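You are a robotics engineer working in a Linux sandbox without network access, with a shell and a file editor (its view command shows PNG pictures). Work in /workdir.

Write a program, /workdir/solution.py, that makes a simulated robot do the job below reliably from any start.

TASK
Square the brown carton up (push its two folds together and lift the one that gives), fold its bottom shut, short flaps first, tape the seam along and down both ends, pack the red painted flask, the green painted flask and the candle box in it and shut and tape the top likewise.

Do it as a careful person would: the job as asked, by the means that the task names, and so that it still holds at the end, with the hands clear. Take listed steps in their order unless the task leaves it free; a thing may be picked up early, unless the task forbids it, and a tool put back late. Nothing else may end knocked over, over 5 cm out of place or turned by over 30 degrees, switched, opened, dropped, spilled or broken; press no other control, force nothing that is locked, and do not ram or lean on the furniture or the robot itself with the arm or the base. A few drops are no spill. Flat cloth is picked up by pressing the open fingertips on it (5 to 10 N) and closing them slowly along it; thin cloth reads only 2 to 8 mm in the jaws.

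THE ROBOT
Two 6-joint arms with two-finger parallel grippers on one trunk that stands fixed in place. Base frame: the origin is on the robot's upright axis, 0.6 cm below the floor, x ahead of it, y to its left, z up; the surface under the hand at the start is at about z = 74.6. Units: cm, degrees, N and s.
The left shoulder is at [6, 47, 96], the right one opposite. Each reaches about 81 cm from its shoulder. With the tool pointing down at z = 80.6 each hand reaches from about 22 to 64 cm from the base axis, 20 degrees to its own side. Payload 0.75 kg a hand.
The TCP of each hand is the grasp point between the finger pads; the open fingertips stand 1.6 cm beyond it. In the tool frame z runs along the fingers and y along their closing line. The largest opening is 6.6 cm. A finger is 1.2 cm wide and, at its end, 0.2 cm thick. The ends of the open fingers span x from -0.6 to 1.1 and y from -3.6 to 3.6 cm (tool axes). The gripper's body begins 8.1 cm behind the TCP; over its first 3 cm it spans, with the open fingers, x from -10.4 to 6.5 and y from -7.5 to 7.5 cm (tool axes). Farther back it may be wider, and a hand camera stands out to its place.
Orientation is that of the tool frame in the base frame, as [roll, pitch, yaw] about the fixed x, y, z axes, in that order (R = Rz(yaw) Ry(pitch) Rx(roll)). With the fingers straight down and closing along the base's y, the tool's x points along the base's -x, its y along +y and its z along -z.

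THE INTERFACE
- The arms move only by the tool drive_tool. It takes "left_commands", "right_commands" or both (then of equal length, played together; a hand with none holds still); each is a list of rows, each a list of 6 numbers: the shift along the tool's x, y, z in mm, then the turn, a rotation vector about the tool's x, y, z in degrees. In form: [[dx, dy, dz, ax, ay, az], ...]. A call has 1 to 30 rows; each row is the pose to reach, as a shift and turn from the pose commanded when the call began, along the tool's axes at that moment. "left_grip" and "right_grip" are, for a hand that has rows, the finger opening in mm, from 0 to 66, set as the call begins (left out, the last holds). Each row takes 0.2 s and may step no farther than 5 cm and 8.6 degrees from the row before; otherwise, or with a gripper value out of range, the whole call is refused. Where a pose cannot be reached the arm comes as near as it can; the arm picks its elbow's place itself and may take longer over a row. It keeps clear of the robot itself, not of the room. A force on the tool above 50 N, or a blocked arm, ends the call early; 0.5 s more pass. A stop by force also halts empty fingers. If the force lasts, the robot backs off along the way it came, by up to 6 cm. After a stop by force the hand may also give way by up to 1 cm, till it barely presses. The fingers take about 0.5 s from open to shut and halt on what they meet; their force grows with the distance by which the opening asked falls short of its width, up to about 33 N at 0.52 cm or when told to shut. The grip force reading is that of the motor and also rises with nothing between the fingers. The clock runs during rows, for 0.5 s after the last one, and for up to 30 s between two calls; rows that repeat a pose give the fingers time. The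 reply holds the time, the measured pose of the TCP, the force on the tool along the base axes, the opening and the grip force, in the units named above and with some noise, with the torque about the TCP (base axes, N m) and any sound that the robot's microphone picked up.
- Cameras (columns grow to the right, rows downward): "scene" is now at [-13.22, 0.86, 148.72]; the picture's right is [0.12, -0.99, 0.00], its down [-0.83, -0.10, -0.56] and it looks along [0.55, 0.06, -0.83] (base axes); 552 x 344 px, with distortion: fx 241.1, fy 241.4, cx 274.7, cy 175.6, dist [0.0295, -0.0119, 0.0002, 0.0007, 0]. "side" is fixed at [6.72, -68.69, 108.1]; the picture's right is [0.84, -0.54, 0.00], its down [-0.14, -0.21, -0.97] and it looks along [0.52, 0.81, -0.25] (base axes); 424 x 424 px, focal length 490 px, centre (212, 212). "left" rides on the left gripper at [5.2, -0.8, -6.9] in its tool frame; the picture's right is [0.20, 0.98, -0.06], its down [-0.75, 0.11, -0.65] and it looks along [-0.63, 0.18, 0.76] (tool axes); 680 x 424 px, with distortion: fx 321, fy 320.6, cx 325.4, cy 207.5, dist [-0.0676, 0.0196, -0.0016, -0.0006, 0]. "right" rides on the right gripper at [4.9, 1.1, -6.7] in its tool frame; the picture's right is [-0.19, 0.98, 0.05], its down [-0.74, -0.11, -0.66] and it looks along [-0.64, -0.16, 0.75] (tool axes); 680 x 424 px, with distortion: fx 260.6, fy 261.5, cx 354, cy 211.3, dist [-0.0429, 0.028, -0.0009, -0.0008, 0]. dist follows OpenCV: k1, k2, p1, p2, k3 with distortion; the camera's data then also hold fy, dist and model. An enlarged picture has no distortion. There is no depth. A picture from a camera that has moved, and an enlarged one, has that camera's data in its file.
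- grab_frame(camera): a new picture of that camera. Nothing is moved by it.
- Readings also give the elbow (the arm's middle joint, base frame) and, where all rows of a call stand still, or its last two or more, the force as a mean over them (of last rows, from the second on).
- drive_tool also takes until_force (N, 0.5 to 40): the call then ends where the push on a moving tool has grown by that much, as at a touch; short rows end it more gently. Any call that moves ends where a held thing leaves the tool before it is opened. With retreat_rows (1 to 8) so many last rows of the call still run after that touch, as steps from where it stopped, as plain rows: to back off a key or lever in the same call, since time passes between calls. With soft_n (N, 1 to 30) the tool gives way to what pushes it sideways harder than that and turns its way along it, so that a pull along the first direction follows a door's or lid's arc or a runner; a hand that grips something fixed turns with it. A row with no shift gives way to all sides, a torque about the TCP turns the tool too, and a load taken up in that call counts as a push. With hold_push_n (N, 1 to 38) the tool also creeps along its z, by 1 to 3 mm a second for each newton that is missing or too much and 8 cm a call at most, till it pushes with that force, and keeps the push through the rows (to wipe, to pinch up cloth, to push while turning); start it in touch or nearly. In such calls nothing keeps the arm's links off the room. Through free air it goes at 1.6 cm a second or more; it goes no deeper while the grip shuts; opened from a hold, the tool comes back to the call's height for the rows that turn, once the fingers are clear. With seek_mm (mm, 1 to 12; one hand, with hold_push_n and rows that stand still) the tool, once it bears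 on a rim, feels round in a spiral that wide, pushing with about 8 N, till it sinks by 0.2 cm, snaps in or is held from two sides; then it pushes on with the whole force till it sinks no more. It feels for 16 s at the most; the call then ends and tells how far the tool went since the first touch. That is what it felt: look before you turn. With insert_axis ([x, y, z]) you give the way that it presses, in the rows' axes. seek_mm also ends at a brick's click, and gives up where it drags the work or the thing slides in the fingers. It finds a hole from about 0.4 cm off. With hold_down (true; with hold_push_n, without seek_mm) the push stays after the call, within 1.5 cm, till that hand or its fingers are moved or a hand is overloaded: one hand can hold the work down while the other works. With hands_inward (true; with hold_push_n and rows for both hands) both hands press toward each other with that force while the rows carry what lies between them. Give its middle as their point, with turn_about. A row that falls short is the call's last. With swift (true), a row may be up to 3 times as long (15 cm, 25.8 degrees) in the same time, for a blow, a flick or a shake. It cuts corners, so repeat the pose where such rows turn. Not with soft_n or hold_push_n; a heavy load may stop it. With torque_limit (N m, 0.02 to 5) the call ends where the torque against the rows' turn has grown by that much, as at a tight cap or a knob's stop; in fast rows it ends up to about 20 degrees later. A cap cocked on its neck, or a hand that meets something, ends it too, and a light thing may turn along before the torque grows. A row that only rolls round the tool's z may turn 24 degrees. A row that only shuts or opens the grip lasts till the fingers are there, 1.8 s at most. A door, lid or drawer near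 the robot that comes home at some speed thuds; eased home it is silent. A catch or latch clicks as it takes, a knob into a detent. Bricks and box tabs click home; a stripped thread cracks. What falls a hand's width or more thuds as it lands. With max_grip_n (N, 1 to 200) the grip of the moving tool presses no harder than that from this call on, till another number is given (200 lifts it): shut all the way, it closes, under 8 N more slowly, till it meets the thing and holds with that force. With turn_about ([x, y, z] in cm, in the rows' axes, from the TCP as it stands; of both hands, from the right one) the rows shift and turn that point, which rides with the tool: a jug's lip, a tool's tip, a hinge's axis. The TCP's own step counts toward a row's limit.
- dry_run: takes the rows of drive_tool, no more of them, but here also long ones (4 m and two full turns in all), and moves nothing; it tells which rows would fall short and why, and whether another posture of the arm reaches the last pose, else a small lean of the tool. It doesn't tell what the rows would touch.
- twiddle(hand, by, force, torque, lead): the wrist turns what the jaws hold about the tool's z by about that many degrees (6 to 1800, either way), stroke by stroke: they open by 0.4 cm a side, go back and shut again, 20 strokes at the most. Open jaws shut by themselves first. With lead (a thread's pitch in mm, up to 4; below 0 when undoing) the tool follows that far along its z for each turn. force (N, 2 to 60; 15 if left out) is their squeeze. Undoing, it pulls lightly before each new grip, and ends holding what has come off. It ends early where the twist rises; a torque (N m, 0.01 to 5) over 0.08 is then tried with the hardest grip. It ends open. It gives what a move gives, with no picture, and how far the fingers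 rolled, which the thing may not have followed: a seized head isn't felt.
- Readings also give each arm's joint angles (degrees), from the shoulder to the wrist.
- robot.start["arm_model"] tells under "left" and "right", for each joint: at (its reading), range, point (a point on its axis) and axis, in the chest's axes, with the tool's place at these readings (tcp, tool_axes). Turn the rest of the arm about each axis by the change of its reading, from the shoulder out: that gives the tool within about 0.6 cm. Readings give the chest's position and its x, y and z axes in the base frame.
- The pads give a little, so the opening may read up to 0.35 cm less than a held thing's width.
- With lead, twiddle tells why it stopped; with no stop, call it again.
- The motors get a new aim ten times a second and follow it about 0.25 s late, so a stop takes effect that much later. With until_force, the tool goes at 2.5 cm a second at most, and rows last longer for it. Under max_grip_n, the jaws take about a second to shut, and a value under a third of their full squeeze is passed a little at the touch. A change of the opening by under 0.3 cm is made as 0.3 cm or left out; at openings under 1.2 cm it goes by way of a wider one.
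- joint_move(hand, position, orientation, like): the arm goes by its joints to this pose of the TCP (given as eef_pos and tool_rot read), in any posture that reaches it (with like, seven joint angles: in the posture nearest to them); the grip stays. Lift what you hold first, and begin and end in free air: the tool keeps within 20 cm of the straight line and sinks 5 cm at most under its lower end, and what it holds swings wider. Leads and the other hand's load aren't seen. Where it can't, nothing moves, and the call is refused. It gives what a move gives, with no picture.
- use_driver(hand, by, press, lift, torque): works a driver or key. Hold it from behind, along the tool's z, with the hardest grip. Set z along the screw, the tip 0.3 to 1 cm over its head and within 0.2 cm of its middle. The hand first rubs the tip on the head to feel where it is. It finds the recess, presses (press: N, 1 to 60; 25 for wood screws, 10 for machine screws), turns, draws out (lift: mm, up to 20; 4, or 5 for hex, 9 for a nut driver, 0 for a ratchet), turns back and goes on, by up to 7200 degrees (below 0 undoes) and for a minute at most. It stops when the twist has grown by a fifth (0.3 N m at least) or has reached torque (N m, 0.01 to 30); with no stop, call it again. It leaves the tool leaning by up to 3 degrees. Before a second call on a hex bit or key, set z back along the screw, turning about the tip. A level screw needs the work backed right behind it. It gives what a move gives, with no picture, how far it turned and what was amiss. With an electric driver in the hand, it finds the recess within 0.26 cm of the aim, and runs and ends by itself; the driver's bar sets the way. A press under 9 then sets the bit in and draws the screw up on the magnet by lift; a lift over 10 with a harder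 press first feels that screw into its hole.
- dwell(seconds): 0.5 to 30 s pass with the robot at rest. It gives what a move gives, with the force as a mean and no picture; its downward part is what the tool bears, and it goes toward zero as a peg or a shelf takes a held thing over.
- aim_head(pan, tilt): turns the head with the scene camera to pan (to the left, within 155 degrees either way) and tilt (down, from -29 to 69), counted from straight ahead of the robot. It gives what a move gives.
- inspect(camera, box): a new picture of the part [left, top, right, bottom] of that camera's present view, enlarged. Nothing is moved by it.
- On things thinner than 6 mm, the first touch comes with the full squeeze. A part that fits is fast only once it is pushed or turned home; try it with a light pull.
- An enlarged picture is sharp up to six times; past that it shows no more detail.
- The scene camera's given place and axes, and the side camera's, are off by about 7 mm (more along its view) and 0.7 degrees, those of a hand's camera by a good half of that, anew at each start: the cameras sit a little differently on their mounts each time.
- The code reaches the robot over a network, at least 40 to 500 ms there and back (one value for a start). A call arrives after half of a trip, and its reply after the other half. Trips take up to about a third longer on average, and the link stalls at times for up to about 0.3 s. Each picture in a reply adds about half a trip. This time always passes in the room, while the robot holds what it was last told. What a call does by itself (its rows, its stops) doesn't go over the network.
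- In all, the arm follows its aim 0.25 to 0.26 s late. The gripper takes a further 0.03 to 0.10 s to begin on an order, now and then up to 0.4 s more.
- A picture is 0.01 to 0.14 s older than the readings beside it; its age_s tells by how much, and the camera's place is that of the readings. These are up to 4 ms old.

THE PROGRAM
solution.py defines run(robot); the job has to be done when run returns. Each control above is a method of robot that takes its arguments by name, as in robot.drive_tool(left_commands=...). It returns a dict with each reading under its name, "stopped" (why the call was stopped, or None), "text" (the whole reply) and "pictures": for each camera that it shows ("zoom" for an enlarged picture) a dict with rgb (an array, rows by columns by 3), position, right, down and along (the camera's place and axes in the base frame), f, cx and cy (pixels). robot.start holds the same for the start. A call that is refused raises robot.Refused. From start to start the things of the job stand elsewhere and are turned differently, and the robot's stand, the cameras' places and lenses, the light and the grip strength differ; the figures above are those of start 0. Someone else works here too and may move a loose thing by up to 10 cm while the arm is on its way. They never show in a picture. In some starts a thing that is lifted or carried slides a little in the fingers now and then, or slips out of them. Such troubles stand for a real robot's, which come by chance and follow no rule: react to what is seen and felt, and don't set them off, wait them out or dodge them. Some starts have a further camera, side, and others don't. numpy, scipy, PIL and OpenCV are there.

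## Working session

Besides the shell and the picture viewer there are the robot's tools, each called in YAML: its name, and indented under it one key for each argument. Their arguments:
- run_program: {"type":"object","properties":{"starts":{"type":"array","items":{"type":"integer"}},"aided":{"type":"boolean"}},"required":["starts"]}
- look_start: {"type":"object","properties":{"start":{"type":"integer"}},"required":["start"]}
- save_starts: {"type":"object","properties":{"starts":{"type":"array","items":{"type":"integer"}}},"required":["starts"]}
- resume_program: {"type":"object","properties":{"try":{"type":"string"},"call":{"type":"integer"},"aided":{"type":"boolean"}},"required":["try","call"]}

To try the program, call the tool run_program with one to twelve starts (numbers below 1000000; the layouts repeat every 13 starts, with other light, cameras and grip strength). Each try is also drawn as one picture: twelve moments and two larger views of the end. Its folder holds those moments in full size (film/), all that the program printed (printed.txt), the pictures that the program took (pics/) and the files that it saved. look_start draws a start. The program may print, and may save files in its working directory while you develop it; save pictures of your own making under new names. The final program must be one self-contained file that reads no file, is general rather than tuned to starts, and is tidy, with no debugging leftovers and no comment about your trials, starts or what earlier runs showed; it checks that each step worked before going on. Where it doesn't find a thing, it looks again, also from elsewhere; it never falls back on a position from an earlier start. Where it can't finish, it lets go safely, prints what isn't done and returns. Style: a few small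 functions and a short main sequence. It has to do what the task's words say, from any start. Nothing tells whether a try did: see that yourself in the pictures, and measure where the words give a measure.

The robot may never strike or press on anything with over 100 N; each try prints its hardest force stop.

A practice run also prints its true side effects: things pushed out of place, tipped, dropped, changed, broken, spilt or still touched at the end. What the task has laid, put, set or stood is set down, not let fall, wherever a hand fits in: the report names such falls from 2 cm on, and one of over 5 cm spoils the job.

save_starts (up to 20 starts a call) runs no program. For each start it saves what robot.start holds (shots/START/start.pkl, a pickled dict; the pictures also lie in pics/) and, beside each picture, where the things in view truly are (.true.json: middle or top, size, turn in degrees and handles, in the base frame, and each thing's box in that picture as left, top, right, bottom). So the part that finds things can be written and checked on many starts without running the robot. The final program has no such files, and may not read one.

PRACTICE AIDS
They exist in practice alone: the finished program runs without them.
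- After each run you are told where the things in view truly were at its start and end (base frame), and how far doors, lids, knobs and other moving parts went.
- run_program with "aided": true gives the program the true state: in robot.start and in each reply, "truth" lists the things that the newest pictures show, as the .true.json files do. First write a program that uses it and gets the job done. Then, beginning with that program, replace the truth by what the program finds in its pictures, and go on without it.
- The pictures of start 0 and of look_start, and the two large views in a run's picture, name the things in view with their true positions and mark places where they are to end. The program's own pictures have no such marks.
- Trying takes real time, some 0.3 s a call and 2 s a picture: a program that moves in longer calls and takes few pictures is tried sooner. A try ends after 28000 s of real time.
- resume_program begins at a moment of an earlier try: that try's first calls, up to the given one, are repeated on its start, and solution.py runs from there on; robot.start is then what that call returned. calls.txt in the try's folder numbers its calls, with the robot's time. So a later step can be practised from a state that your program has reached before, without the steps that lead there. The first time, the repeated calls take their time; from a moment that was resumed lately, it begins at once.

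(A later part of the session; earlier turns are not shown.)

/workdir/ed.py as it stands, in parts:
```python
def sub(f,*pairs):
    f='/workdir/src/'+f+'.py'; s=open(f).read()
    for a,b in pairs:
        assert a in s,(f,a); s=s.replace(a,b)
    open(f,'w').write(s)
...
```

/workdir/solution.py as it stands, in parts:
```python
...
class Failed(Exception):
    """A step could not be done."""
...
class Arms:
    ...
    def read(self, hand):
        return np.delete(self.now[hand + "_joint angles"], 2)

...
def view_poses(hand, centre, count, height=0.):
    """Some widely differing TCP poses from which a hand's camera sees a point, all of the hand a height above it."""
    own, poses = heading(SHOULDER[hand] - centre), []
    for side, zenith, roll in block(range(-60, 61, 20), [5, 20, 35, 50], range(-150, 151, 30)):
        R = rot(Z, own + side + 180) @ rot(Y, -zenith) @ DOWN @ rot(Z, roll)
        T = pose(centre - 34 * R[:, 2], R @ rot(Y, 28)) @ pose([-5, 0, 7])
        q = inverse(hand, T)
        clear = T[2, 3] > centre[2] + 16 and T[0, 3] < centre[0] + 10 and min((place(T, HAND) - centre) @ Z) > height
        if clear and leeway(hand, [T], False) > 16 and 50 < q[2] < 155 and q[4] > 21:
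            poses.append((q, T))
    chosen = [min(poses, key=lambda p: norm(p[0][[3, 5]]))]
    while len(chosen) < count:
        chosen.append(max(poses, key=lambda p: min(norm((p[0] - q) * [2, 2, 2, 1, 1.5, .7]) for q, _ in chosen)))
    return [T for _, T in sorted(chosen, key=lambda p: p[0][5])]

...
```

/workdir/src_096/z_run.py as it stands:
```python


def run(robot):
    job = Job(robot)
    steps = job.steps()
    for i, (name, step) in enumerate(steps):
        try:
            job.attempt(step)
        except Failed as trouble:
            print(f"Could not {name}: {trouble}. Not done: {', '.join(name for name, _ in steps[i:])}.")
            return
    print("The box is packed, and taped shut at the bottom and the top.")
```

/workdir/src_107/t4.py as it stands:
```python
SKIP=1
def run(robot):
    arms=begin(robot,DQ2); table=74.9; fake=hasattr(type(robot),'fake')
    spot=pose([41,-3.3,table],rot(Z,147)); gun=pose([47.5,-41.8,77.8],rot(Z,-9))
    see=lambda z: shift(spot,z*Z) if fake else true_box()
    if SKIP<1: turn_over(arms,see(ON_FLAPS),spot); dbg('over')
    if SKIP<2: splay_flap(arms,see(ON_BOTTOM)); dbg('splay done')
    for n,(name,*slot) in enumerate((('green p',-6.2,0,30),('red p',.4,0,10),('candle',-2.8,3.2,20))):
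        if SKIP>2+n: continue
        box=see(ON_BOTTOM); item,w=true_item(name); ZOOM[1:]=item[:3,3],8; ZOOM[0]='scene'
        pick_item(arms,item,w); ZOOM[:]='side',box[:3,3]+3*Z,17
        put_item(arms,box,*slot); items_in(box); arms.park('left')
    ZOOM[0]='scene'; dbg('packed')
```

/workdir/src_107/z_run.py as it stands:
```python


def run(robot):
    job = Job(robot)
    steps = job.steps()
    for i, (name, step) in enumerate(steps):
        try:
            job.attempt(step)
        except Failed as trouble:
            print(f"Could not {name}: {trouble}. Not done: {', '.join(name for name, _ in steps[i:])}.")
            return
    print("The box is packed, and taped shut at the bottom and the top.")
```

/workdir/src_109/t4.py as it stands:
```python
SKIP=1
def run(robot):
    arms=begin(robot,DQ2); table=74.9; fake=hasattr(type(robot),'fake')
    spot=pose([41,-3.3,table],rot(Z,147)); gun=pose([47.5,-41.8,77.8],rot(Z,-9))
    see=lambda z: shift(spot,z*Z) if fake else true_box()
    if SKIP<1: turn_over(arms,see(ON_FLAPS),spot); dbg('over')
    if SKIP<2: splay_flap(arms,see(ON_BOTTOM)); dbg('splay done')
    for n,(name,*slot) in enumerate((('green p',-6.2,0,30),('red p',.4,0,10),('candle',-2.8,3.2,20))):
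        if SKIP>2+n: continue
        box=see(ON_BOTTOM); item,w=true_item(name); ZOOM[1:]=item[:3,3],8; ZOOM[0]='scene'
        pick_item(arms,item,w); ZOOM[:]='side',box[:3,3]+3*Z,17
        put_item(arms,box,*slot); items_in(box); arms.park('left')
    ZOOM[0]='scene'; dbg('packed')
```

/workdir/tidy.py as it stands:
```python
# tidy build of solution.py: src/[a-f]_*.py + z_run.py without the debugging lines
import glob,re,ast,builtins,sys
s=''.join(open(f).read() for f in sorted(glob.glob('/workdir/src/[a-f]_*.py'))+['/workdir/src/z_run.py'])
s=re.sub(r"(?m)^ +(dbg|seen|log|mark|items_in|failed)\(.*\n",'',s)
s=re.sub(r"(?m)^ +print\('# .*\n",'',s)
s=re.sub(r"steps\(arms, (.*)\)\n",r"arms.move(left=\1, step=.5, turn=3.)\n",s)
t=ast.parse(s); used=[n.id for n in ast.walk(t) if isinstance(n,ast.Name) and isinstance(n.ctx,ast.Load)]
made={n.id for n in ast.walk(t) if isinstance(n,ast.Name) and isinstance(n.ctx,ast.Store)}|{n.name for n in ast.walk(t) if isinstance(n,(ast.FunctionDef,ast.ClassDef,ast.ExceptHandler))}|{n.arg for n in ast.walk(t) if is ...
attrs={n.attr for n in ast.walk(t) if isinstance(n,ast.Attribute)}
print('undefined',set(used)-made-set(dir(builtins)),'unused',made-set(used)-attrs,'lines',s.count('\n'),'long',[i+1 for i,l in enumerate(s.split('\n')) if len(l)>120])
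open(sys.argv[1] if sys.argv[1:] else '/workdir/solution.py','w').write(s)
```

```bash
cd /workdir && cat src/c_tape.py src/d_job.py src/z_run.py
```

```text
# ---------------------------------------------------------------- taping

GUN_GRIP = pose([-3.9, -1.87, -.5], rot(Y, -30) @ DOWN)  # leaning, so that the handle bears against the hand
ROLLER = np.array([14.2, -5.1, .1])


class TapeGun:
    """The tape gun in the right hand."""

    def __init__(self, arms, eyes):
        self.arms, self.eyes, self.arm = arms, eyes, arms.arm["right"]
        self.home, self.taken = pose(), False  # where the gun belongs, and whether it has yet to go back
        self.grip = GUN_GRIP  # the TCP's pose in the gun's frame
        self.width = np.inf  # of the handle

    def held_at(self, grip):
        self.grip = grip
        self.arm.carry(self.home @ grip, 5, place(inv(grip), NONE), place(inv(grip), ROLLER))

    def take(self, gun):
        arms, G = self.arms, gun @ GUN_GRIP
        arms.hover("right", G, 8, right_grip=56)
        self.eyes.confirm("tape gun", gun_shape, gun, 19)
        if not self.taken and not is_near(self.home, gun, 3, 20):
            self.home = gun
        self.taken = True
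        arms.rise("right", -7.7, .8)
        arms.grip("right", 0)
        if not 1.7 < arms.opening("right") < 2.7:
            raise Failed("the fingers missed the tape gun's handle")
        self.width = arms.opening("right")
        self.held_at(GUN_GRIP)
        arms.rise("right", 4)
        arms.hover("right", shift(G, 30 * Z), step=2.)

    def put_back(self):
        self.arms.put_back("right")
        self.arms.park("right")
        self.taken = False

    def sight(self):
        """See how the gun sits in the fingers."""
        if self.arms.opening("right") < 1:
            raise Failed("the tape gun has slipped out of the fingers")
        self.width = min(self.width, self.arms.opening("right"))
        self.held_at(inv(self.eyes.held(gun_shape(), self.arms.at("right"), inv(self.grip))))

    def is_pried(self):
        """Whether the handle twists the jaws apart, so that pushing harder would be of no use."""
        return self.arms.opening("right") > self.width + .065

    def at(self, box, s, z, lean):
        """TCP pose with the roller's axis at s along the seam and z over the creases, the gun leaning forward."""
        R = rot(Y, lean) @ np.c_[-Z, -X, Y]
        return box @ pose([s, 0, z] - R @ ROLLER, R) @ self.grip

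    def press(self, box, normal, spot, push):
        """Take the roller to a spot and follow the face till it bears; gives the box frame as felt, or None."""
        arms, felt = self.arms, box
        for _ in range(5):
            arms.move(arms.goal("left") if "left" in push else None, self.at(felt, *spot), push=push, step=.4)
            log(f'  p {SPY.n} z{spot[1]:.0f} felt {(felt-JOB.box)[:3,3]@normal:.1f} miss {fm(box[:3,:3].T@arms.miss("right"))} F {real_force():.1f} {slip()} G{arms.now["right_grip_force"]} {SPY.snd}') if abs(normal[2])<.5 else 0
            if self.is_pried():
                return felt
            miss = arms.miss("right") @ normal
            felt = shift(felt, miss * normal)
            if norm(felt - box) > 4 or norm(arms.miss("right")) > 3.5:
                return None
            if abs(miss) < .35:
                return felt
        return None

    def roll(self, box, normal, first, last, pieces=1):
        """Roll along a face, listening for the tape to run."""
        arms, on_top, R = self.arms, normal[2] > 0, box[:3, :3]
        marks, normal, felt = np.linspace(first, last, pieces + 1), R @ normal, box

        def lift(*spots):
            way = [self.at(box, *spots[0])] + [self.at(shift(box, 1.5 * normal), *p) for p in spots]
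            if felt is None:
                way[0] = shift(arms.goal("right"), arms.miss("right"))
                way[0] = shift(way[0], (way[1] - way[0])[:3, 3] @ normal * normal)
            arms.move(None if on_top else arms.goal("left"), way, push={"left": -HOLD_DOWN * Z}, step=.7)

        for a, b in zip(marks, marks[1:]):
            for aside, harder in (0, 1), (0, 1.2), (1.3, 1.1), (-1.3, 1.1):
                heard, force = len(arms.heard), harder * (R @ [1.2, 0, -7.5] if on_top else -5.1 * normal)
                push = {"right": force} if on_top else {"right": force, "left": -.6 * force - HOLD_DOWN * Z}
                if not self.arm.force.any():
                    felt = shift(box, aside * R[:, 1])
                    arms.move(right=self.at(felt, *a), step=.6)
                    felt = self.press(felt, normal, a, push)
                if felt is not None:
                    felt = self.press(felt, normal, b, push)
                dbg(f'roll {fm(b,0)} {aside} felt {felt is not None and fm(R.T@(felt-JOB.box)[:3,3])} miss {fm(R.T@arms.miss("right"))} F {real_force():.1f}', False)
                if felt is not None and ("rip" in arms.heard[heard:] or (self.is_pried() and not on_top)):
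                    break
                lift(b, a)
                self.sight()
            else:
                if on_top:
                    raise Failed("the tape did not stick")
        lift(last)

    def tape(self, box):
        """One strip up the far end, along the seam and down the near end; tells whether it is unbroken."""
        def hover(*points):
            arms.move(right=[self.at(box, *p) for p in points], step=.8)

        arms = self.arms
        end, top, back, along, ahead = HALF[0] + BOARD / 2 + 1.2, BOARD / 2 + 1.2, -8, -15, 60
        arms.fly(right=self.at(box, -end - 2.5, 4, 0), step=2., flip=False)
        self.sight()
        hover((-end - 2, -4, back))
        self.roll(box, -X, (-end, -4, back), (-end, -.5, back))
        heard = len(arms.heard)
        hover((-end - .5, top + 1.5, back), (-8.4, top + 1.5, along))
        self.sight()
        self.roll(box, Z, (-8.4, top, along), (.3, top, along), 3)
        lift_left(arms, box)
        self.roll(box, Z, (.3, top, along), (8.8, top, along), 3)
        arms.fly(right=self.at(box, end + 1.2, top + 1, ahead), step=1., point=self.arm.point, flip=True)
        hover((end + 1.2, -1.6, ahead))
        dbg('corner')
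        hold_down(arms, tips(box, [3, -3.5, BOARD / 2], 165, 14))
        corner = len(arms.heard)
        self.roll(box, X, (end, -1.6, ahead), (end, -5.1, ahead))
        hover((end + 2, -4, ahead))
        lift_left(arms, box)
        hover((end + 6, top + 6, 45))
        dbg('cut')
        return "snap" not in arms.heard[heard:corner + 1]


def tape_shows(view, box, spots=block(range(-9, 10, 2), [0], [BOARD / 2]), contrast=.22):
    """Whether each spot of the seam is more orange than the card beside it."""
    orange = np.log((view.rgb[..., 0] + .02) / (view.rgb[..., 2] + .02))
    on, beside = (np.median([sample(orange, view.project(place(box, spots + y * Y))) for y in ys], axis=0)
                  for ys in ((-1, 0, 1), (-5, -4, 4, 5)))
    seen('tape ' + fm(on - beside, 2).replace('0.', '.'), view, partial(box_shape, 90), box, SHUT, 0)
    return on - beside > contrast


def count_gaps(arms, eyes, box):
    """At how many spots no tape is seen: along the seam, down the near end and down the far end."""
    end, above = block([HALF[0] + BOARD / 2], [0], [-1, -2.7, -4.4]), eyes.scene(box[:3, 3], 15)
    arms.fly(right=tips(box, [-21, 17, 6], -52, 20), right_grip=66)
    behind = eyes.hand("right")
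    arms.park("right")
    shows = tape_shows(above, box), tape_shows(above, box, end, .06), tape_shows(behind, box, end * [-1, 1, 1], .06)
    return [np.sum(~spots) for spots in shows]

# ---------------------------------------------------------------- the job

UP, SPLAYED, SHUT, SPRUNG = (90, 0, 0, 0), (90, -51, 0, 0), (90, 90, 90, 90), (90, 52, 52, 87)
ITEMS = {  # shape, colour, height of its middle, width, and its place in the box
    "red flask": (partial(flask_shape, red), red, 2.2, 5.7, (-5.8, 0, 30)),
    "green flask": (partial(flask_shape, green), green, 2.2, 5.7, (1.1, 0, 8)),
    "candle box": (candles_shape, pale, 2.05, 4.5, (-2.3, 3.2, 20))}


def box_shape(under, shear, right, left, ends):
    """The standing carton in its box frame, by the angles of its walls and upper flaps."""
    return [(brown, place(pose(-WALL / 2 * Z, rot(X, 90)), carton(shear, (right, ends, left, ends), [under] * 4)))]


class Job:
    """The steps of the job; each looks first, and can be begun again after it failed."""

    def __init__(self, robot):
        self.troubles = Failed, robot.Refused
        self.arms = Arms(robot)
        self.eyes = Eyes(self.arms)
        self.gun = TapeGun(self.arms, self.eyes)
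        self.flat = self.spot = self.box = None
        self.height = ON_FLAPS
        self.places, self.sizes, self.lifted = {}, dict.fromkeys(ITEMS, 0.), set()  # of the things to be packed

    def attempt(self, step, hands=tuple(SIDE)):
        """Do a step; if it fails, draw these hands back and begin it again."""
        for tries_left in 3, 2, 1, 0:
            try:
                return step()
            except self.troubles as trouble:
                failed(trouble)
                self.retreat(hands)
                if not tries_left:
                    raise Failed(trouble)

    def retreat(self, hands):
        """Let go of the work, put back what is carried and take the hands away."""
        arms = self.arms
        for _ in range(4):
            with suppress(*self.troubles):
                for hand in hands:
                    arms.ease_off(hand)
                for hand in hands:
                    arms.back_off(hand)
                for hand in hands:
                    if arms.arm[hand].load:
                        arms.put_back(hand)
                    arms.park(hand)
                return
        raise Failed("the hands can't be drawn back")

    def on_table(self, x, y, z):
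        return pose([x, y, self.spot[2, 3] + z])

    def see_lying(self, *shears):
        self.flat, (shear,) = self.eyes.find("carton", lying_shape, self.flat, 18, 42, np.c_[list(shears)], [10])
        return shear

    def see_box(self, *states):
        shape = partial(box_shape, 0 if self.height == ON_FLAPS else 90)
        self.box, angles = self.eyes.find("box", shape, self.box, 17, 42, states, [4, 8, 8, 3])
        return angles

    def see_item(self, name):
        """Pose, width and parts of a thing that is to be packed."""
        shape, _, height, width, _ = ITEMS[name]
        guess, T = self.on_table(46, 24, height), None
        if name not in self.lifted:
            with suppress(Failed):
                T, (self.sizes[name],) = self.eyes.find(name, shape, guess, 8, 180, [[0]], [.06])
        size = self.sizes[name]
        if T is None:
            T = self.eyes.find_askew(name, shape, guess, size)
        self.places[name] = T[:3, 3]
        return T, width * (1 + size), [place(T, part) for _, parts in shape(size) for part in parts]

    def see_gaps(self, name):
        """Pose and width of an item, and (gap to the later items, side) for its tighter and its wider side."""
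        item, width, _ = self.see_item(name)
        others = [part for other in [*ITEMS][[*ITEMS].index(name) + 1:] for part in self.see_item(other)[2]]
        log('# gaps', fm(sorted(gap_beside(item, side * width / 2, others) for side in (1, -1))))
        return item, width, *sorted((gap_beside(item, side * width / 2, others), side) for side in (1, -1))

    def survey(self):
        self.arms.park(*SIDE, left_grip=66, right_grip=66)
        ahead = pose([43, -11, 74.6 + FLAT], rot(Z, -90))
        flat, (_, up) = self.eyes.find("carton", lying_shape, ahead, 18, 60, [(2, 0)], [.1, 2])
        self.flat = self.eyes.calibrate(shift(flat, up * Z))
        self.spot = pose([41, -4.5, self.flat[2, 3] - FLAT], rot(Z, 146))  # where both arms reach the box well

    def square(self):
        hooks = cycle([-.1, -.25, .1])
        for enough in [87] * 6 + [83] * 3:
            shear = self.see_lying(2, 25, 55, 88)
            if shear > enough:
                stand_up(self.arms, self.flat @ lying(shear), self.spot)
                self.box = shift(self.spot, self.height * Z)
                return
            goal = roomy_place(self.eyes, self.flat) if shear < 10 else self.flat
            if not is_near(goal, self.flat, 2.2, 8):
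                slide_flat(self.arms, self.flat, goal)
            elif shear < 10:
                crack_open(self.arms, self.flat, next(hooks))
            else:
                push_square(self.arms, self.flat, shear)
        raise Failed("the carton does not stay square")

    def centre(self, *states):
        """Look at the box, and bring it back to its spot if it has strayed."""
        for _ in range(4):
            angles, aim = self.see_box(*states), shift(self.spot, self.height * Z)
            if is_near(aim, self.box, 2.5, 6):
                return angles
            turn = wrap(heading((inv(self.box) @ aim)[:3, 0]) + 60) - 60
            if turn < -110:
                aim = aim @ pose(R=rot(Z, -turn / 2))
            (drag_box if angles[2] < 20 else spin)(self.arms, self.box, aim)
            self.box = aim
        return self.see_box(*states)

    def fold(self, right):
        """Fold the upper flaps as far as they aren't yet; the left hand then holds them."""
        begun = [(90, a, left, ends) for a in {right, right / 4} for left, ends in ((0, 0), (0, 55), (45, 85))]
        _, right, left, _ = self.centre(*begun, SPRUNG, SHUT)
        before = self.box
        if left < 20:
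            fold_short_flaps(self.arms, self.box)
            crease_left_flap(self.arms, self.box)
        if min(left, right) < 80:
            fold_long_flaps(self.arms, self.box, 15 - min(right, 52))
        else:
            hold_down(self.arms, straddle(self.box, 7))
        self.see_box(SHUT)
        if not is_near(before, self.box, 4, 12):
            raise Failed("the box has slid away under the hands")

    def take_gun(self):
        self.gun.take(self.eyes.find("tape gun", gun_shape, self.on_table(46, -42, 2.9), 19)[0])

    def shut(self, right):
        """Fold the upper flaps and tape them; a strip that breaks or has gaps gets another over it."""
        for strip in range(4):
            self.fold(right)
            mark('tape')
            self.attempt(self.take_gun, ["right"])
            unbroken = self.gun.tape(self.box)
            self.gun.put_back()
            self.see_box(SHUT, SPRUNG)
            top, near, far = count_gaps(self.arms, self.eyes, self.box)
            if (unbroken or strip) and top + near + far <= strip // 2:
                return
            print('# another strip', top, near, far, unbroken)
            if far > near and top < 3:  # the gun presses better on the near end, so the box is to be turned round
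                self.box = self.box @ pose(R=rot(Z, 180))
        raise Failed("the tape has gaps")

    def is_bottom_up(self):
        self.see_box(SHUT)
        return tape_shows(self.eyes.scene(self.box[:3, 3], 15), self.box).mean() > .75

    def turn_over(self):
        self.spot[1, 3] = -3.3
        if self.is_bottom_up():
            roll_over(self.arms, shift(self.box, -8.3 * Z), shift(self.spot, (8.3 + BOARD / 2) * Z))
        if self.is_bottom_up():
            raise Failed("the box is still bottom up")
        self.height = ON_BOTTOM
        self.box = shift(self.spot, self.height * Z)

    def pick(self, name):
        item, width, tight, wide = self.see_gaps(name)
        if wide[0] < 2.6:
            other = self.see_item("green flask")[0]
            draw_aside(self.arms, self.box, other, -2.2 * np.sign(place(inv(other), item[:3, 3])[1]))
            item, width, tight, wide = self.see_gaps(name)
        spare = min(2.7 - tight[0], wide[0] - 2.7)
        if spare > .9:
            draw_aside(self.arms, self.box, item, spare * wide[1])
            item, width, tight, wide = self.see_gaps(name)
        inward = place(inv(item), np.mean([*self.places.values()], axis=0))[1]  # away from the tray's rim
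        sides = sorted([tight, wide], key=lambda side: side[1] * inward) if tight[0] > 2.5 else [tight]
        way = max((way_to_item(self.box, item, width, *side) for side in sides),
                  key=lambda way: min(15, leeway("left", way, False)))
        self.arms.hover("left", way[-1], 9, left_grip=66)
        self.eyes.confirm(name, ITEMS[name][0], item, 8)
        pick_item(self.arms, way, width)

    def pack(self, name):
        _, colour, _, _, slot = ITEMS[name]
        if self.centre(UP, SPLAYED)[1] > -35:
            splay_flap(self.arms, self.box)
            self.centre(SPLAYED)
        mark('pick')
        if not is_inside(self.arms, self.eyes, self.box, colour):
            self.pick(name)
            self.lifted.add(name)
            put_item(self.arms, self.box, *slot)
            if not is_inside(self.arms, self.eyes, self.box, colour):
                raise Failed("it is not to be seen in the box")

    def steps(self):
        return [("find the carton", self.survey), ("square it up", self.square),
                ("shut and tape the bottom", partial(self.shut, UP[1])), ("turn it over", self.turn_over),
                *((f"pack the {name}", partial(self.pack, name)) for name in ITEMS),
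                ("shut and tape the top", partial(self.shut, SPLAYED[1]))]


def run(robot):
    try:
        job = Job(robot)
    except robot.Refused as trouble:
        print(f"Could not begin: {trouble}. Nothing is done.")
        return
    steps = job.steps()
    for i, (name, step) in enumerate(steps):
        try:
            job.attempt(step)
        except Failed as trouble:
            print(f"Could not {name}: {trouble}. Not done: {', '.join(name for name, _ in steps[i:])}.")
            return
    print("The box is packed, and taped shut at the bottom and the top.")
```

```bash
cd /workdir && cat ed.py mk.sh lg.sh && python3 - <<'E'
exec(open('/workdir/ed.py').read())
sub('b_vision',("""    chosen = [min(poses,""","""    if not poses:
        raise Failed("the hand's camera can't get a view of the place")
    chosen = [min(poses,"""))
E
sed -i 's/(dbg|seen|log|/(dbg|seen|seen_all|log|/' tidy.py; python3 tidy.py; grep -n "if not poses" -A2 solution.py; cat src/t4.py src/t.py
```

```text
def sub(f,*pairs):
    f='/workdir/src/'+f+'.py'; s=open(f).read()
    for a,b in pairs:
        assert a in s,(f,a); s=s.replace(a,b)
    open(f,'w').write(s)
def span(f,a,b,new):
    f='/workdir/src/'+f+'.py'; s=open(f).read(); i=s.index(a); j=s.index(b,i+1) if b else len(s)
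    open(f,'w').write(s[:i]+new+s[j:])
#!/bin/bash
# mk.sh [test.py] [RUN CALL] : dev build of solution.py = src/[a-f]_*.py + dbg + test (+ arm state of that moment)
cd /workdir; cat src/[a-f]_*.py src/dbg.py ${1:-src/t.py} > solution.py
if [ -n "$3" ]; then python3 - "$2" "$3" >> solution.py <<'PY'
import sys,glob,pickle
f=glob.glob(f'/workdir/runs/{sys.argv[1]}*/states.pkl'); S=pickle.load(open(f[0],'rb')) if f else {}
if S: off=len(open(f[0].replace('states.pkl','calls.txt')).readlines())-max(S); S={k+off:v for k,v in S.items()}
print(f'BASE={sys.argv[2]}; STATE={S.get(int(sys.argv[2]))!r}')
if int(sys.argv[2]) not in S: print('no state',file=sys.stderr)
PY
fi
python3 -m py_compile solution.py
#!/bin/bash
# lg.sh [run] [n]: tail of a run's log
d=$(ls -d /workdir/runs/${1}* | sort -V | tail -1); cut -c1-190 $d/log.txt | tail -${2:-60}
undefined set() unused {'_', 'run', '__init__'} lines 1466 long []
670:    if not poses:
671-        raise Failed("the hand's camera can't get a view of the place")
672-    chosen = [min(poses, key=lambda p: norm(p[0][[3, 5]]))]
_put=put_item
def put_item(a,box,*slot):
    k=KS.pop(0) if KS else 0
    if not k: return _put(a,box,*slot)
    def at(roll,d): return shift(hold_item(box@pose([-3.5,0,20.5+1.6*cosd(roll)+2.3*sind(roll)-ON_BOTTOM+.72],rot(Y,roll)@rot(Z,90)),2.2),d)
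    T=at(0,[-2,28,0])
    rows=a.sweep('left',T,False,NONE,2.); a.drive({'left':rows[:max(1,int(min(k,1)*len(rows)))]})
    if k>1: a.move(left=blend(T,at(22,[0,14,0]),k-1))
    a.arm['left'].carry(); a.grip('left',66); raise Failed('dropped')
def run(robot):
    job=make_job(robot)
    try:
        for name in ITEMS: job.attempt(partial(job.pack,name))
    except Exception as e: print('END',why(e))
    quiet()
MAXFAIL=10
KS=[.9,0,1.4,0,.8,0]
def run(robot):
    job=make_job(robot); steps=job.steps(); ZOOM[1:]=np.array([40,-6,86.]),22
    try:
        for job.at in range(job.at,LAST):
            log('==',steps[job.at][0],SPY.n+1); SPY.dwell(seconds=.5)
            job.attempt(steps[job.at][1])
        print('all done')
    except Failed as e: print('gave up',e)
    except Exception as e: print('CRASH',why(e),traceback.extract_tb(e.__traceback__)[-1].line)
    quiet()
LAST=8
```

```bash
cd /workdir && python3 tidy.py && cp -r src src_125 && cp solution.py sol_125.py && python3 -m py_compile solution.py && grep -n "print\|dbg\|truth\|open(" solution.py
```

```text
undefined set() unused {'__init__', '_', 'run'} lines 1466 long []
749:def crack_open(arms, flat, hook):
1351:                crack_open(self.arms, self.flat, next(hooks))
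1457:        print(f"Could not begin: {trouble}. Nothing is done.")
1464:            print(f"Could not {name}: {trouble}. Not done: {', '.join(name for name, _ in steps[i:])}.")
1466:    print("The box is packed, and taped shut at the bottom and the top.")
```

run_program:
  starts: [124,125,126,127,128,129,130,131,132,133,134,135]

```text
start 124: the program ran to its end; ended at 1111 s after 450 calls; force stops 0; side effects: none; picture: runs/125_start124/film.png
truly, at the start (base frame, cm): brown carton middle [39.1, -0.7, 73.3], turned -103.0 degrees; red painted flask middle [29.8, 24.0, 75.2], turned 99.0 degrees; brown carton inside top [35.2, 0.2, 81.0], turned -103.0 degrees; green painted flask middle [37.6, 24.7, 75.2], turned -76.0 degrees; candle box middle [44.9, 27.3, 75.1], turned 88.0 degrees; order tray middle [37.8, 25.8, 73.9], turned -78.0 degrees; brown carton left bottom flap middle [31.8, 3.5, 74.0], turned to 0.0 degrees (shut 90.0, open 0.0); brown carton front bottom flap middle [30.9, 1.1, 73.3], turned to 0.0 degrees (shut 90.0, open 0.0); brown carton back bottom flap middle [27.7, -13.5, 74.2], turned to 0.0 degrees (shut 90.0, open 0.0); brown carton left wall middle [39.6, 1.8, 74.0], turned to 2.0 degrees (shut 90.0, open 0.0); brown carton right bottom flap middle [27.5, -16.0, 73.6], turned to -0.0 degrees (shut 90.0, open 0.0); brown carton back wall middle [35.8, -15.3, 74.2], turned to 178.0 degrees (shut 90.0, open 0.0); brown carton right wall middle [35.3, -17.8, 73.6], turned to 2.0 degrees (shut 90.0, open 0.0); brown carton left top flap middle [47.4, 0.0, 74.0], turned to 0.0 degrees (shut 90.0, open 0.0); brown carton front top flap middle [47.3, -2.5, 73.3], turned to 0.0 degrees (shut 90.0, open 0.0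); brown carton back top flap middle [44.0, -17.1, 74.2], turned to 0.0 degrees (shut 90.0, open 0.0)
truly, at the end (base frame, cm): brown carton middle [45.1, 3.6, 77.9], turned -35.0 degrees; red painted flask middle [47.2, -6.3, 75.5], turned -119.0 degrees; brown carton inside top [40.6, -2.6, 73.9], turned -35.0 degrees; green painted flask middle [40.4, -1.9, 75.2], turned -120.0 degrees; candle box middle [42.2, -5.1, 77.9], turned -121.0 degrees; red tape gun middle [47.5, -36.1, 76.0], turned 31.0 degrees; order tray middle [37.2, 25.5, 73.9], turned -78.0 degrees; checked cloth middle [53.1, 54.8, 75.2], its own corners [[59.8, 55.4, 76.2], [59.7, 47.8, 73.3], [60.0, 49.8, 76.0], [47.5, 64.9, 73.2]], 22% lying open; brown carton back top flap middle [38.9, -6.2, 82.4], turned to 90.3 degrees (shut 90.0, open 0.0); brown carton back wall middle [36.7, -9.3, 77.9], turned to 92.4 degrees (shut 90.0, open 0.0)
truly, parts that move: brown carton left bottom flap turns from 90 (shut) to 0 (open) degrees: 0 at the start, 0 to 94.5 on the way, 89.7 at the end; brown carton front bottom flap turns from 90 (shut) to 0 (open) degrees: 0 at the start, -1.6 to 90.4 on the way, 90 at the end; brown carton back bottom flap turns from 90 (shut) to 0 (open) degrees: 0 at the start, -10.1 to 90.3 on the way, 90 at the end; brown carton left wall turns from 90 (shut) to 0 (open) degrees: 2 at the start, 2 to 135 on the way, 87.6 at the end; brown carton right bottom flap turns from 90 (shut) to 0 (open) degrees: -0 at the start, -0.1 to 109.1 on the way, 89.7 at the end; brown carton back wall turns from 90 (shut) to 0 (open) degrees: 178 at the start, 45 to 178 on the way, 92.4 at the end; brown carton right wall turns from 90 (shut) to 0 (open) degrees: 2 at the start,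 2 to 135 on the way, 87.6 at the end; brown carton left top flap turns from 90 (shut) to 0 (open) degrees: 0 at the start, -1.7 to 109.1 on the way, 90 at the end
The box is packed, and taped shut at the bottom and the top.

start 125: the program ran to its end; ended at 1182 s after 470 calls; force stops 2, the hardest at 50 N; side effects: none; picture: runs/125_start125/film.png
truly, at the start (base frame, cm): brown carton middle [47.0, -7.4, 74.0], turned -95.0 degrees; red painted flask middle [42.3, 24.7, 76.0], turned 86.0 degrees; brown carton inside top [43.0, -7.0, 81.7], turned -95.0 degrees; green painted flask middle [50.5, 26.2, 76.0], turned -99.0 degrees; candle box middle [59.6, 25.7, 75.9], turned 111.0 degrees; order tray middle [51.3, 25.8, 74.7], turned -90.0 degrees; brown carton left bottom flap middle [39.2, -4.2, 74.7], turned to 0.0 degrees (shut 90.0, open 0.0); brown carton front bottom flap middle [38.6, -6.7, 74.0], turned to 0.0 degrees (shut 90.0, open 0.0); brown carton back bottom flap middle [37.4, -21.6, 74.9], turned to 0.0 degrees (shut 90.0, open 0.0); brown carton left wall middle [47.2, -4.9, 74.7], turned to 2.0 degrees (shut 90.0, open 0.0); brown carton back wall middle [45.7, -22.3, 74.9], turned to 178.0 degrees (shut 90.0, open 0.0); brown carton left top flap middle [55.2, -5.6, 74.7], turned to 0.0 degrees (shut 90.0, open 0.0); brown carton front top flap middle [55.3, -8.1, 74.0], turned to 0.0 degrees (shut 90.0, open 0.0); brown carton back top flap middle [54.1, -23.0, 74.9], turned to 0.0 degrees (shut 90.0, open 0.0); checked cloth middle [66.7, 50.1, 75.9], its own corners [[73.4, 50.1, 76.9], [72.6, 42.5, 74.0], [73.1, 44.5, 76.7], [62.0, 60.7, 73.9]], 22% lying open; red tape gun middle [49.1, -42.2, 76.8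], turned 50.0 degrees
truly, at the end (base frame, cm): brown carton middle [46.1, 3.6, 78.6], turned -33.0 degrees; red painted flask middle [42.8, -2.2, 76.0], turned 89.0 degrees; brown carton inside top [42.0, -2.9, 74.6], turned -33.0 degrees; green painted flask middle [40.8, -3.1, 79.0], turned -103.0 degrees; candle box middle [48.1, -4.5, 78.6], turned 32.0 degrees; red tape gun middle [49.5, -42.1, 76.8], turned 46.0 degrees; order tray middle [50.7, 25.8, 74.7], turned -91.0 degrees; brown carton back top flap middle [39.9, -6.2, 83.1], turned to 90.3 degrees (shut 90.0, open 0.0); brown carton back wall middle [37.9, -9.4, 78.6], turned to 90.4 degrees (shut 90.0, open 0.0); brown carton right top flap middle [47.3, -6.4, 82.8], turned to 90.0 degrees (shut 90.0, open 0.0)
truly, parts that move: brown carton left bottom flap turns from 90 (shut) to 0 (open) degrees: 0 at the start, 0 to 93.4 on the way, 89.7 at the end; brown carton front bottom flap turns from 90 (shut) to 0 (open) degrees: 0 at the start, -0.1 to 90.5 on the way, 90 at the end; brown carton back bottom flap turns from 90 (shut) to 0 (open) degrees: 0 at the start, -9.2 to 90.3 on the way, 90 at the end; brown carton left wall turns from 90 (shut) to 0 (open) degrees: 2 at the start, 2 to 135 on the way, 89.6 at the end; brown carton back wall turns from 90 (shut) to 0 (open) degrees: 178 at the start, 45 to 178 on the way, 90.4 at the end; brown carton left top flap turns from 90 (shut) to 0 (open) degrees: 0 at the start, -3.4 to 106.1 on the way, 90 at the end; brown carton front top flap turns from 90 (shut) to 0 (open) degrees: 0 at the start, -2.9 to 90.3 on the way, 90.3 at the end; brown carton back top flap turns from 90 (shut) to 0 (open) degrees: 0 at the start, -96.8 to 90.3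 on the way, 90.3 at the end
The box is packed, and taped shut at the bottom and the top.

start 126: the program ran to its end; ended at 1243 s after 512 calls; force stops 0; side effects: none; picture: runs/125_start126/film.png
truly, at the start (base frame, cm): brown carton middle [41.9, -3.5, 74.5], turned -82.0 degrees; red painted flask middle [43.5, 27.5, 76.5], turned 88.0 degrees; brown carton inside top [38.0, -4.0, 82.2], turned -82.0 degrees; green painted flask middle [35.8, 26.5, 76.5], turned -108.0 degrees; candle box middle [50.1, 26.6, 76.4], turned -93.0 degrees; brown carton left bottom flap middle [33.6, -2.1, 75.2], turned to 0.0 degrees (shut 90.0, open 0.0); brown carton front bottom flap middle [33.6, -4.6, 74.5], turned to 0.0 degrees (shut 90.0, open 0.0); order tray middle [43.5, 27.5, 75.2], turned -91.0 degrees; brown carton back bottom flap middle [35.6, -19.5, 75.4], turned to 0.0 degrees (shut 90.0, open 0.0); brown carton left wall middle [41.5, -1.0, 75.2], turned to 2.0 degrees (shut 90.0, open 0.0); brown carton right bottom flap middle [36.3, -21.9, 74.8], turned to -0.0 degrees (shut 90.0, open 0.0); brown carton back wall middle [43.9, -18.4, 75.4], turned to 178.0 degrees (shut 90.0, open 0.0); brown carton right wall middle [44.2, -20.9, 74.8], turned to 2.0 degrees (shut 90.0, open 0.0); brown carton left top flap middle [49.5, 0.0, 75.2], turned to 0.0 degrees (shut 90.0, open 0.0); brown carton front top flap middle [50.2, -2.4, 74.5], turned to 0.0 degrees (shut 90.0, open 0.0); brown carton back top flap middle [52.2, -17.2, 75.4], turned to 0.0 degrees (shut 90.0, open 0.0)
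truly, at the end (base frame, cm): brown carton middle [44.9, 3.6, 79.1], turned -32.0 degrees; red painted flask middle [45.8, -5.8, 76.6], turned 61.0 degrees; brown carton inside top [40.8, -2.9, 75.1], turned -32.0 degrees; green painted flask middle [39.8, -1.8, 76.5], turned 64.0 degrees; candle box middle [43.3, -3.0, 79.5], turned -133.0 degrees; red tape gun middle [48.2, -40.4, 77.2], turned 6.0 degrees; order tray middle [42.4, 27.6, 75.2], turned -93.0 degrees; checked cloth middle [56.9, 52.9, 76.4], its own corners [[63.7, 53.5, 77.4], [63.4, 45.8, 74.5], [63.8, 47.9, 77.2], [51.4, 63.1, 74.4]], 22% lying open; brown carton back top flap middle [38.2, -5.9, 83.6], turned to 90.3 degrees (shut 90.0, open 0.0); brown carton back wall middle [36.2, -9.1, 79.1], turned to 87.7 degrees (shut 90.0, open 0.0)
truly, parts that move: brown carton left bottom flap turns from 90 (shut) to 0 (open) degrees: 0 at the start, 0 to 93.6 on the way, 89.7 at the end; brown carton front bottom flap turns from 90 (shut) to 0 (open) degrees: 0 at the start, -1.4 to 90.4 on the way, 90 at the end; brown carton back bottom flap turns from 90 (shut) to 0 (open) degrees: 0 at the start, -10.2 to 90.3 on the way, 90 at the end; brown carton left wall turns from 90 (shut) to 0 (open) degrees: 2 at the start, 2 to 135 on the way, 92.3 at the end; brown carton right bottom flap turns from 90 (shut) to 0 (open) degrees: -0 at the start, -0.1 to 106.4 on the way, 89.7 at the end; brown carton back wall turns from 90 (shut) to 0 (open) degrees: 178 at the start, 45 to 178 on the way, 87.7 at the end; brown carton right wall turns from 90 (shut) to 0 (open) degrees: 2 at the start, 2 to 135 on the way, 92.3 at the end; brown carton left top flap turns from 90 (shut) to 0 (open) degrees: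 0 at the start, -0.6 to 106.1 on the way, 90 at the end
The box is packed, and taped shut at the bottom and the top.

start 127: the program ran to its end; ended at 1073 s after 434 calls; force stops 0; side effects: none; picture: runs/125_start127/film.png
truly, at the start (base frame, cm): brown carton middle [41.9, -7.1, 73.8], turned -88.0 degrees; red painted flask middle [36.4, 18.4, 75.8], turned 90.0 degrees; brown carton inside top [38.0, -7.3, 81.5], turned -88.0 degrees; green painted flask middle [45.3, 17.8, 75.8], turned -101.0 degrees; candle box middle [54.1, 17.4, 75.6], turned 82.0 degrees; brown carton back bottom flap middle [34.1, -22.4, 74.7], turned to 0.0 degrees (shut 90.0, open 0.0); brown carton front bottom flap middle [33.6, -7.4, 73.8], turned to 0.0 degrees (shut 90.0, open 0.0); brown carton left bottom flap middle [33.9, -4.9, 74.5], turned to 0.0 degrees (shut 90.0, open 0.0); brown carton right bottom flap middle [34.6, -24.9, 74.1], turned to -0.0 degrees (shut 90.0, open 0.0); brown carton back wall middle [42.5, -22.1, 74.7], turned to 178.0 degrees (shut 90.0, open 0.0); brown carton left wall middle [41.9, -4.6, 74.5], turned to 2.0 degrees (shut 90.0, open 0.0); order tray middle [45.1, 18.8, 74.5], turned -93.0 degrees; brown carton left top flap middle [49.8, -4.3, 74.5], turned to 0.0 degrees (shut 90.0, open 0.0); brown carton back top flap middle [50.9, -21.8, 74.7], turned to 0.0 degrees (shut 90.0, open 0.0); brown carton front top flap middle [50.3, -6.8, 73.8], turned to 0.0 degrees (shut 90.0, open 0.0); red tape gun middle [41.8, -44.6, 76.5], turned 52.0 degrees
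truly, at the end (base frame, cm): brown carton middle [45.3, 3.2, 78.4], turned -35.0 degrees; red painted flask middle [45.9, -6.3, 76.0], turned 57.0 degrees; brown carton inside top [40.9, -3.1, 74.4], turned -35.0 degrees; green painted flask middle [40.6, -2.4, 75.8], turned -129.0 degrees; candle box middle [43.2, -4.0, 78.9], turned 46.0 degrees; red tape gun middle [42.3, -45.0, 76.5], turned 51.0 degrees; order tray middle [45.1, 18.8, 74.5], turned -93.0 degrees; brown carton back top flap middle [39.0, -6.4, 82.9], turned to 90.3 degrees (shut 90.0, open 0.0); brown carton back wall middle [36.8, -9.6, 78.4], turned to 91.2 degrees (shut 90.0, open 0.0)
truly, parts that move: brown carton back bottom flap turns from 90 (shut) to 0 (open) degrees: 0 at the start, -9.9 to 90.3 on the way, 90 at the end; brown carton front bottom flap turns from 90 (shut) to 0 (open) degrees: 0 at the start, -0.6 to 90.5 on the way, 90 at the end; brown carton left bottom flap turns from 90 (shut) to 0 (open) degrees: 0 at the start, 0 to 94 on the way, 89.7 at the end; brown carton right bottom flap turns from 90 (shut) to 0 (open) degrees: -0 at the start, -0.1 to 111.3 on the way, 89.7 at the end; brown carton back wall turns from 90 (shut) to 0 (open) degrees: 178 at the start, 45 to 178 on the way, 91.2 at the end; brown carton left wall turns from 90 (shut) to 0 (open) degrees: 2 at the start, 2 to 135 on the way, 88.8 at the end; brown carton left top flap turns from 90 (shut) to 0 (open) degrees: 0 at the start, -2.3 to 108.7 on the way, 90 at the end; brown carton back top flap turns from 90 (shut) to 0 (open) degrees: 0 at the start, -99.3 to 90.3 on the way, 90.3 at the end
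The box is packed, and taped shut at the bottom and the top.

start 128: the program ran to its end; ended at 1216 s after 484 calls; force stops 0; side effects: none; picture: runs/125_start128/film.png
truly, at the start (base frame, cm): red painted flask middle [42.8, 31.7, 76.0], turned 88.0 degrees; brown carton inside top [36.4, -4.2, 81.7], turned -57.0 degrees; green painted flask middle [34.8, 27.9, 76.0], turned 94.0 degrees; candle box middle [49.9, 33.0, 76.0], turned 89.0 degrees; brown carton left bottom flap middle [31.7, -4.3, 74.7], turned to 0.0 degrees (shut 90.0, open 0.0); brown carton left wall middle [38.4, 0.0, 74.7], turned to 2.0 degrees (shut 90.0, open 0.0); brown carton front bottom flap middle [32.7, -6.6, 74.1], turned to 0.0 degrees (shut 90.0, open 0.0); order tray middle [42.7, 29.9, 74.7], turned -87.0 degrees; brown carton left top flap middle [45.1, 4.3, 74.7], turned to 0.0 degrees (shut 90.0, open 0.0); brown carton front top flap middle [46.8, 2.4, 74.1], turned to 0.0 degrees (shut 90.0, open 0.0); brown carton back bottom flap middle [40.8, -19.2, 75.0], turned to 0.0 degrees (shut 90.0, open 0.0); brown carton back wall middle [47.8, -14.7, 75.0], turned to 178.0 degrees (shut 90.0, open 0.0); brown carton right bottom flap middle [42.4, -21.2, 74.3], turned to -0.0 degrees (shut 90.0, open 0.0); brown carton back top flap middle [54.9, -10.2, 75.0], turned to 0.0 degrees (shut 90.0, open 0.0); checked cloth middle [56.2, 57.1, 75.9], its own corners [[62.9, 57.8, 77.0], [62.9, 50.2, 74.0], [63.2, 52.2, 76.8], [50.5, 67.2, 74.0]], 22% lying open; brown carton right top flap middle [55.9, -12.6, 74.3], turned to -0.0 degrees (shut 90.0, open 0.0)
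truly, at the end (base frame, cm): brown carton middle [44.7, 3.6, 78.6], turned -36.0 degrees; red painted flask middle [45.6, -5.9, 76.2], turned -126.0 degrees; brown carton inside top [40.2, -2.6, 74.7], turned -36.0 degrees; green painted flask middle [39.7, -2.0, 76.0], turned 54.0 degrees; candle box middle [42.1, -3.8, 79.3], turned 56.0 degrees; red tape gun middle [45.9, -33.7, 76.8], turned 4.0 degrees; order tray middle [41.2, 29.8, 74.7], turned -86.0 degrees; brown carton back top flap middle [38.3, -6.0, 83.2], turned to 90.3 degrees (shut 90.0, open 0.0); brown carton back wall middle [36.1, -9.1, 78.6], turned to 91.8 degrees (shut 90.0, open 0.0); brown carton right top flap middle [45.5, -6.5, 82.8], turned to 90.0 degrees (shut 90.0, open 0.0); checked cloth middle [56.2, 57.1, 75.9], its own corners [[62.9, 57.8, 77.0], [62.9, 50.2, 74.0], [63.2, 52.2, 76.8], [50.5, 67.2, 74.0]], 22% lying open
truly, parts that move: brown carton left bottom flap turns from 90 (shut) to 0 (open) degrees: 0 at the start, 0 to 95.4 on the way, 89.7 at the end; brown carton left wall turns from 90 (shut) to 0 (open) degrees: 2 at the start, 2 to 135 on the way, 88.2 at the end; brown carton front bottom flap turns from 90 (shut) to 0 (open) degrees: 0 at the start, -3.3 to 90.5 on the way, 90 at the end; brown carton left top flap turns from 90 (shut) to 0 (open) degrees: 0 at the start, -1.8 to 106.5 on the way, 90 at the end; brown carton front top flap turns from 90 (shut) to 0 (open) degrees: 0 at the start, -2 to 90.4 on the way, 90.3 at the end; brown carton back bottom flap turns from 90 (shut) to 0 (open) degrees: 0 at the start, -11.6 to 90.4 on the way, 90 at the end; brown carton back wall turns from 90 (shut) to 0 (open) degrees: 178 at the start, 45 to 178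 on the way, 91.8 at the end; brown carton right bottom flap turns from 90 (shut) to 0 (open) degrees: -0 at the start, -0.1 to 109.9 on the way, 89.7 at the end
The box is packed, and taped shut at the bottom and the top.

start 129: the program ran to its end; ended at 1011 s after 422 calls; force stops 0; side effects: none; picture: runs/125_start129/film.png
truly, at the start (base frame, cm): brown carton middle [44.7, -6.1, 73.2], turned -109.0 degrees; red painted flask middle [39.6, 21.6, 75.0], turned 97.0 degrees; brown carton inside top [41.0, -4.8, 80.8], turned -109.0 degrees; green painted flask middle [48.5, 21.8, 75.0], turned -93.0 degrees; candle box middle [56.3, 21.0, 74.9], turned 81.0 degrees; brown carton back bottom flap middle [31.8, -17.4, 74.1], turned to 0.0 degrees (shut 90.0, open 0.0); brown carton front bottom flap middle [36.8, -3.3, 73.2], turned to 0.0 degrees (shut 90.0, open 0.0); brown carton left bottom flap middle [38.0, -1.1, 73.8], turned to 0.0 degrees (shut 90.0, open 0.0); order tray middle [47.0, 22.2, 73.8], turned -90.0 degrees; brown carton back wall middle [39.7, -20.2, 74.1], turned to 178.0 degrees (shut 90.0, open 0.0); brown carton left wall middle [45.6, -3.7, 73.8], turned to 2.0 degrees (shut 90.0, open 0.0); brown carton back top flap middle [47.7, -23.0, 74.1], turned to 0.0 degrees (shut 90.0, open 0.0); brown carton left top flap middle [53.1, -6.4, 73.8], turned to 0.0 degrees (shut 90.0, open 0.0); brown carton front top flap middle [52.6, -8.9, 73.2], turned to 0.0 degrees (shut 90.0, open 0.0)
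truly, at the end (base frame, cm): brown carton middle [45.4, 4.1, 77.7], turned -34.0 degrees; red painted flask middle [46.8, -6.0, 75.2], turned 55.0 degrees; brown carton inside top [41.1, -2.3, 73.8], turned -34.0 degrees; green painted flask middle [40.9, -1.8, 75.1], turned -125.0 degrees; candle box middle [43.9, -3.6, 78.0], turned 49.0 degrees; red tape gun middle [45.1, -45.9, 75.9], turned -8.0 degrees; order tray middle [47.0, 22.2, 73.8], turned -90.0 degrees; brown carton back top flap middle [39.3, -5.8, 82.3], turned to 90.3 degrees (shut 90.0, open 0.0); brown carton back wall middle [37.2, -8.9, 77.7], turned to 92.0 degrees (shut 90.0, open 0.0)
truly, parts that move: brown carton back bottom flap turns from 90 (shut) to 0 (open) degrees: 0 at the start, -9.6 to 90.3 on the way, 90 at the end; brown carton front bottom flap turns from 90 (shut) to 0 (open) degrees: 0 at the start, -0.9 to 90.5 on the way, 90 at the end; brown carton left bottom flap turns from 90 (shut) to 0 (open) degrees: 0 at the start, 0 to 94.1 on the way, 89.7 at the end; brown carton back wall turns from 90 (shut) to 0 (open) degrees: 178 at the start, 45 to 178 on the way, 92 at the end; brown carton left wall turns from 90 (shut) to 0 (open) degrees: 2 at the start, 2 to 135 on the way, 88 at the end; brown carton back top flap turns from 90 (shut) to 0 (open) degrees: 0 at the start, -99.1 to 90.3 on the way, 90.3 at the end; brown carton left top flap turns from 90 (shut) to 0 (open) degrees: 0 at the start, -2.1 to 108.4 on the way, 90 at the end; brown carton front top flap turns from 90 (shut) to 0 (open) degrees: 0 at the start, -1.8 to 90.5 on the way, 90.3 at the end
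The box is packed, and taped shut at the bottom and the top.

start 130: the program ran to its end; ended at 1100 s after 458 calls; force stops 0; side effects: none; picture: runs/125_start130/film.png
truly, at the start (base frame, cm): brown carton middle [48.3, -3.1, 74.8], turned -82.0 degrees; red painted flask middle [40.6, 32.4, 76.7], turned 63.0 degrees; brown carton inside top [44.4, -3.6, 82.4], turned -82.0 degrees; green painted flask middle [48.3, 29.0, 76.7], turned 78.0 degrees; candle box middle [54.5, 25.6, 76.5], turned 77.0 degrees; brown carton left bottom flap middle [40.1, -1.6, 75.4], turned to 0.0 degrees (shut 90.0, open 0.0); brown carton front bottom flap middle [40.0, -4.2, 74.8], turned to 0.0 degrees (shut 90.0, open 0.0); brown carton back bottom flap middle [42.0, -19.0, 75.7], turned to 0.0 degrees (shut 90.0, open 0.0); brown carton left wall middle [48.0, -0.6, 75.4], turned to 2.0 degrees (shut 90.0, open 0.0); brown carton right bottom flap middle [42.8, -21.5, 75.0], turned to -0.0 degrees (shut 90.0, open 0.0); brown carton back wall middle [50.3, -17.9, 75.7], turned to 178.0 degrees (shut 90.0, open 0.0); brown carton right wall middle [50.7, -20.4, 75.0], turned to 2.0 degrees (shut 90.0, open 0.0); brown carton left top flap middle [55.9, 0.5, 75.4], turned to 0.0 degrees (shut 90.0, open 0.0); brown carton front top flap middle [56.6, -1.9, 74.8], turned to 0.0 degrees (shut 90.0, open 0.0); order tray middle [47.8, 27.6, 75.4], turned -113.0 degrees; brown carton back top flap middle [58.6, -16.8, 75.7], turned to 0.0 degrees (shut 90.0, open 0.0)
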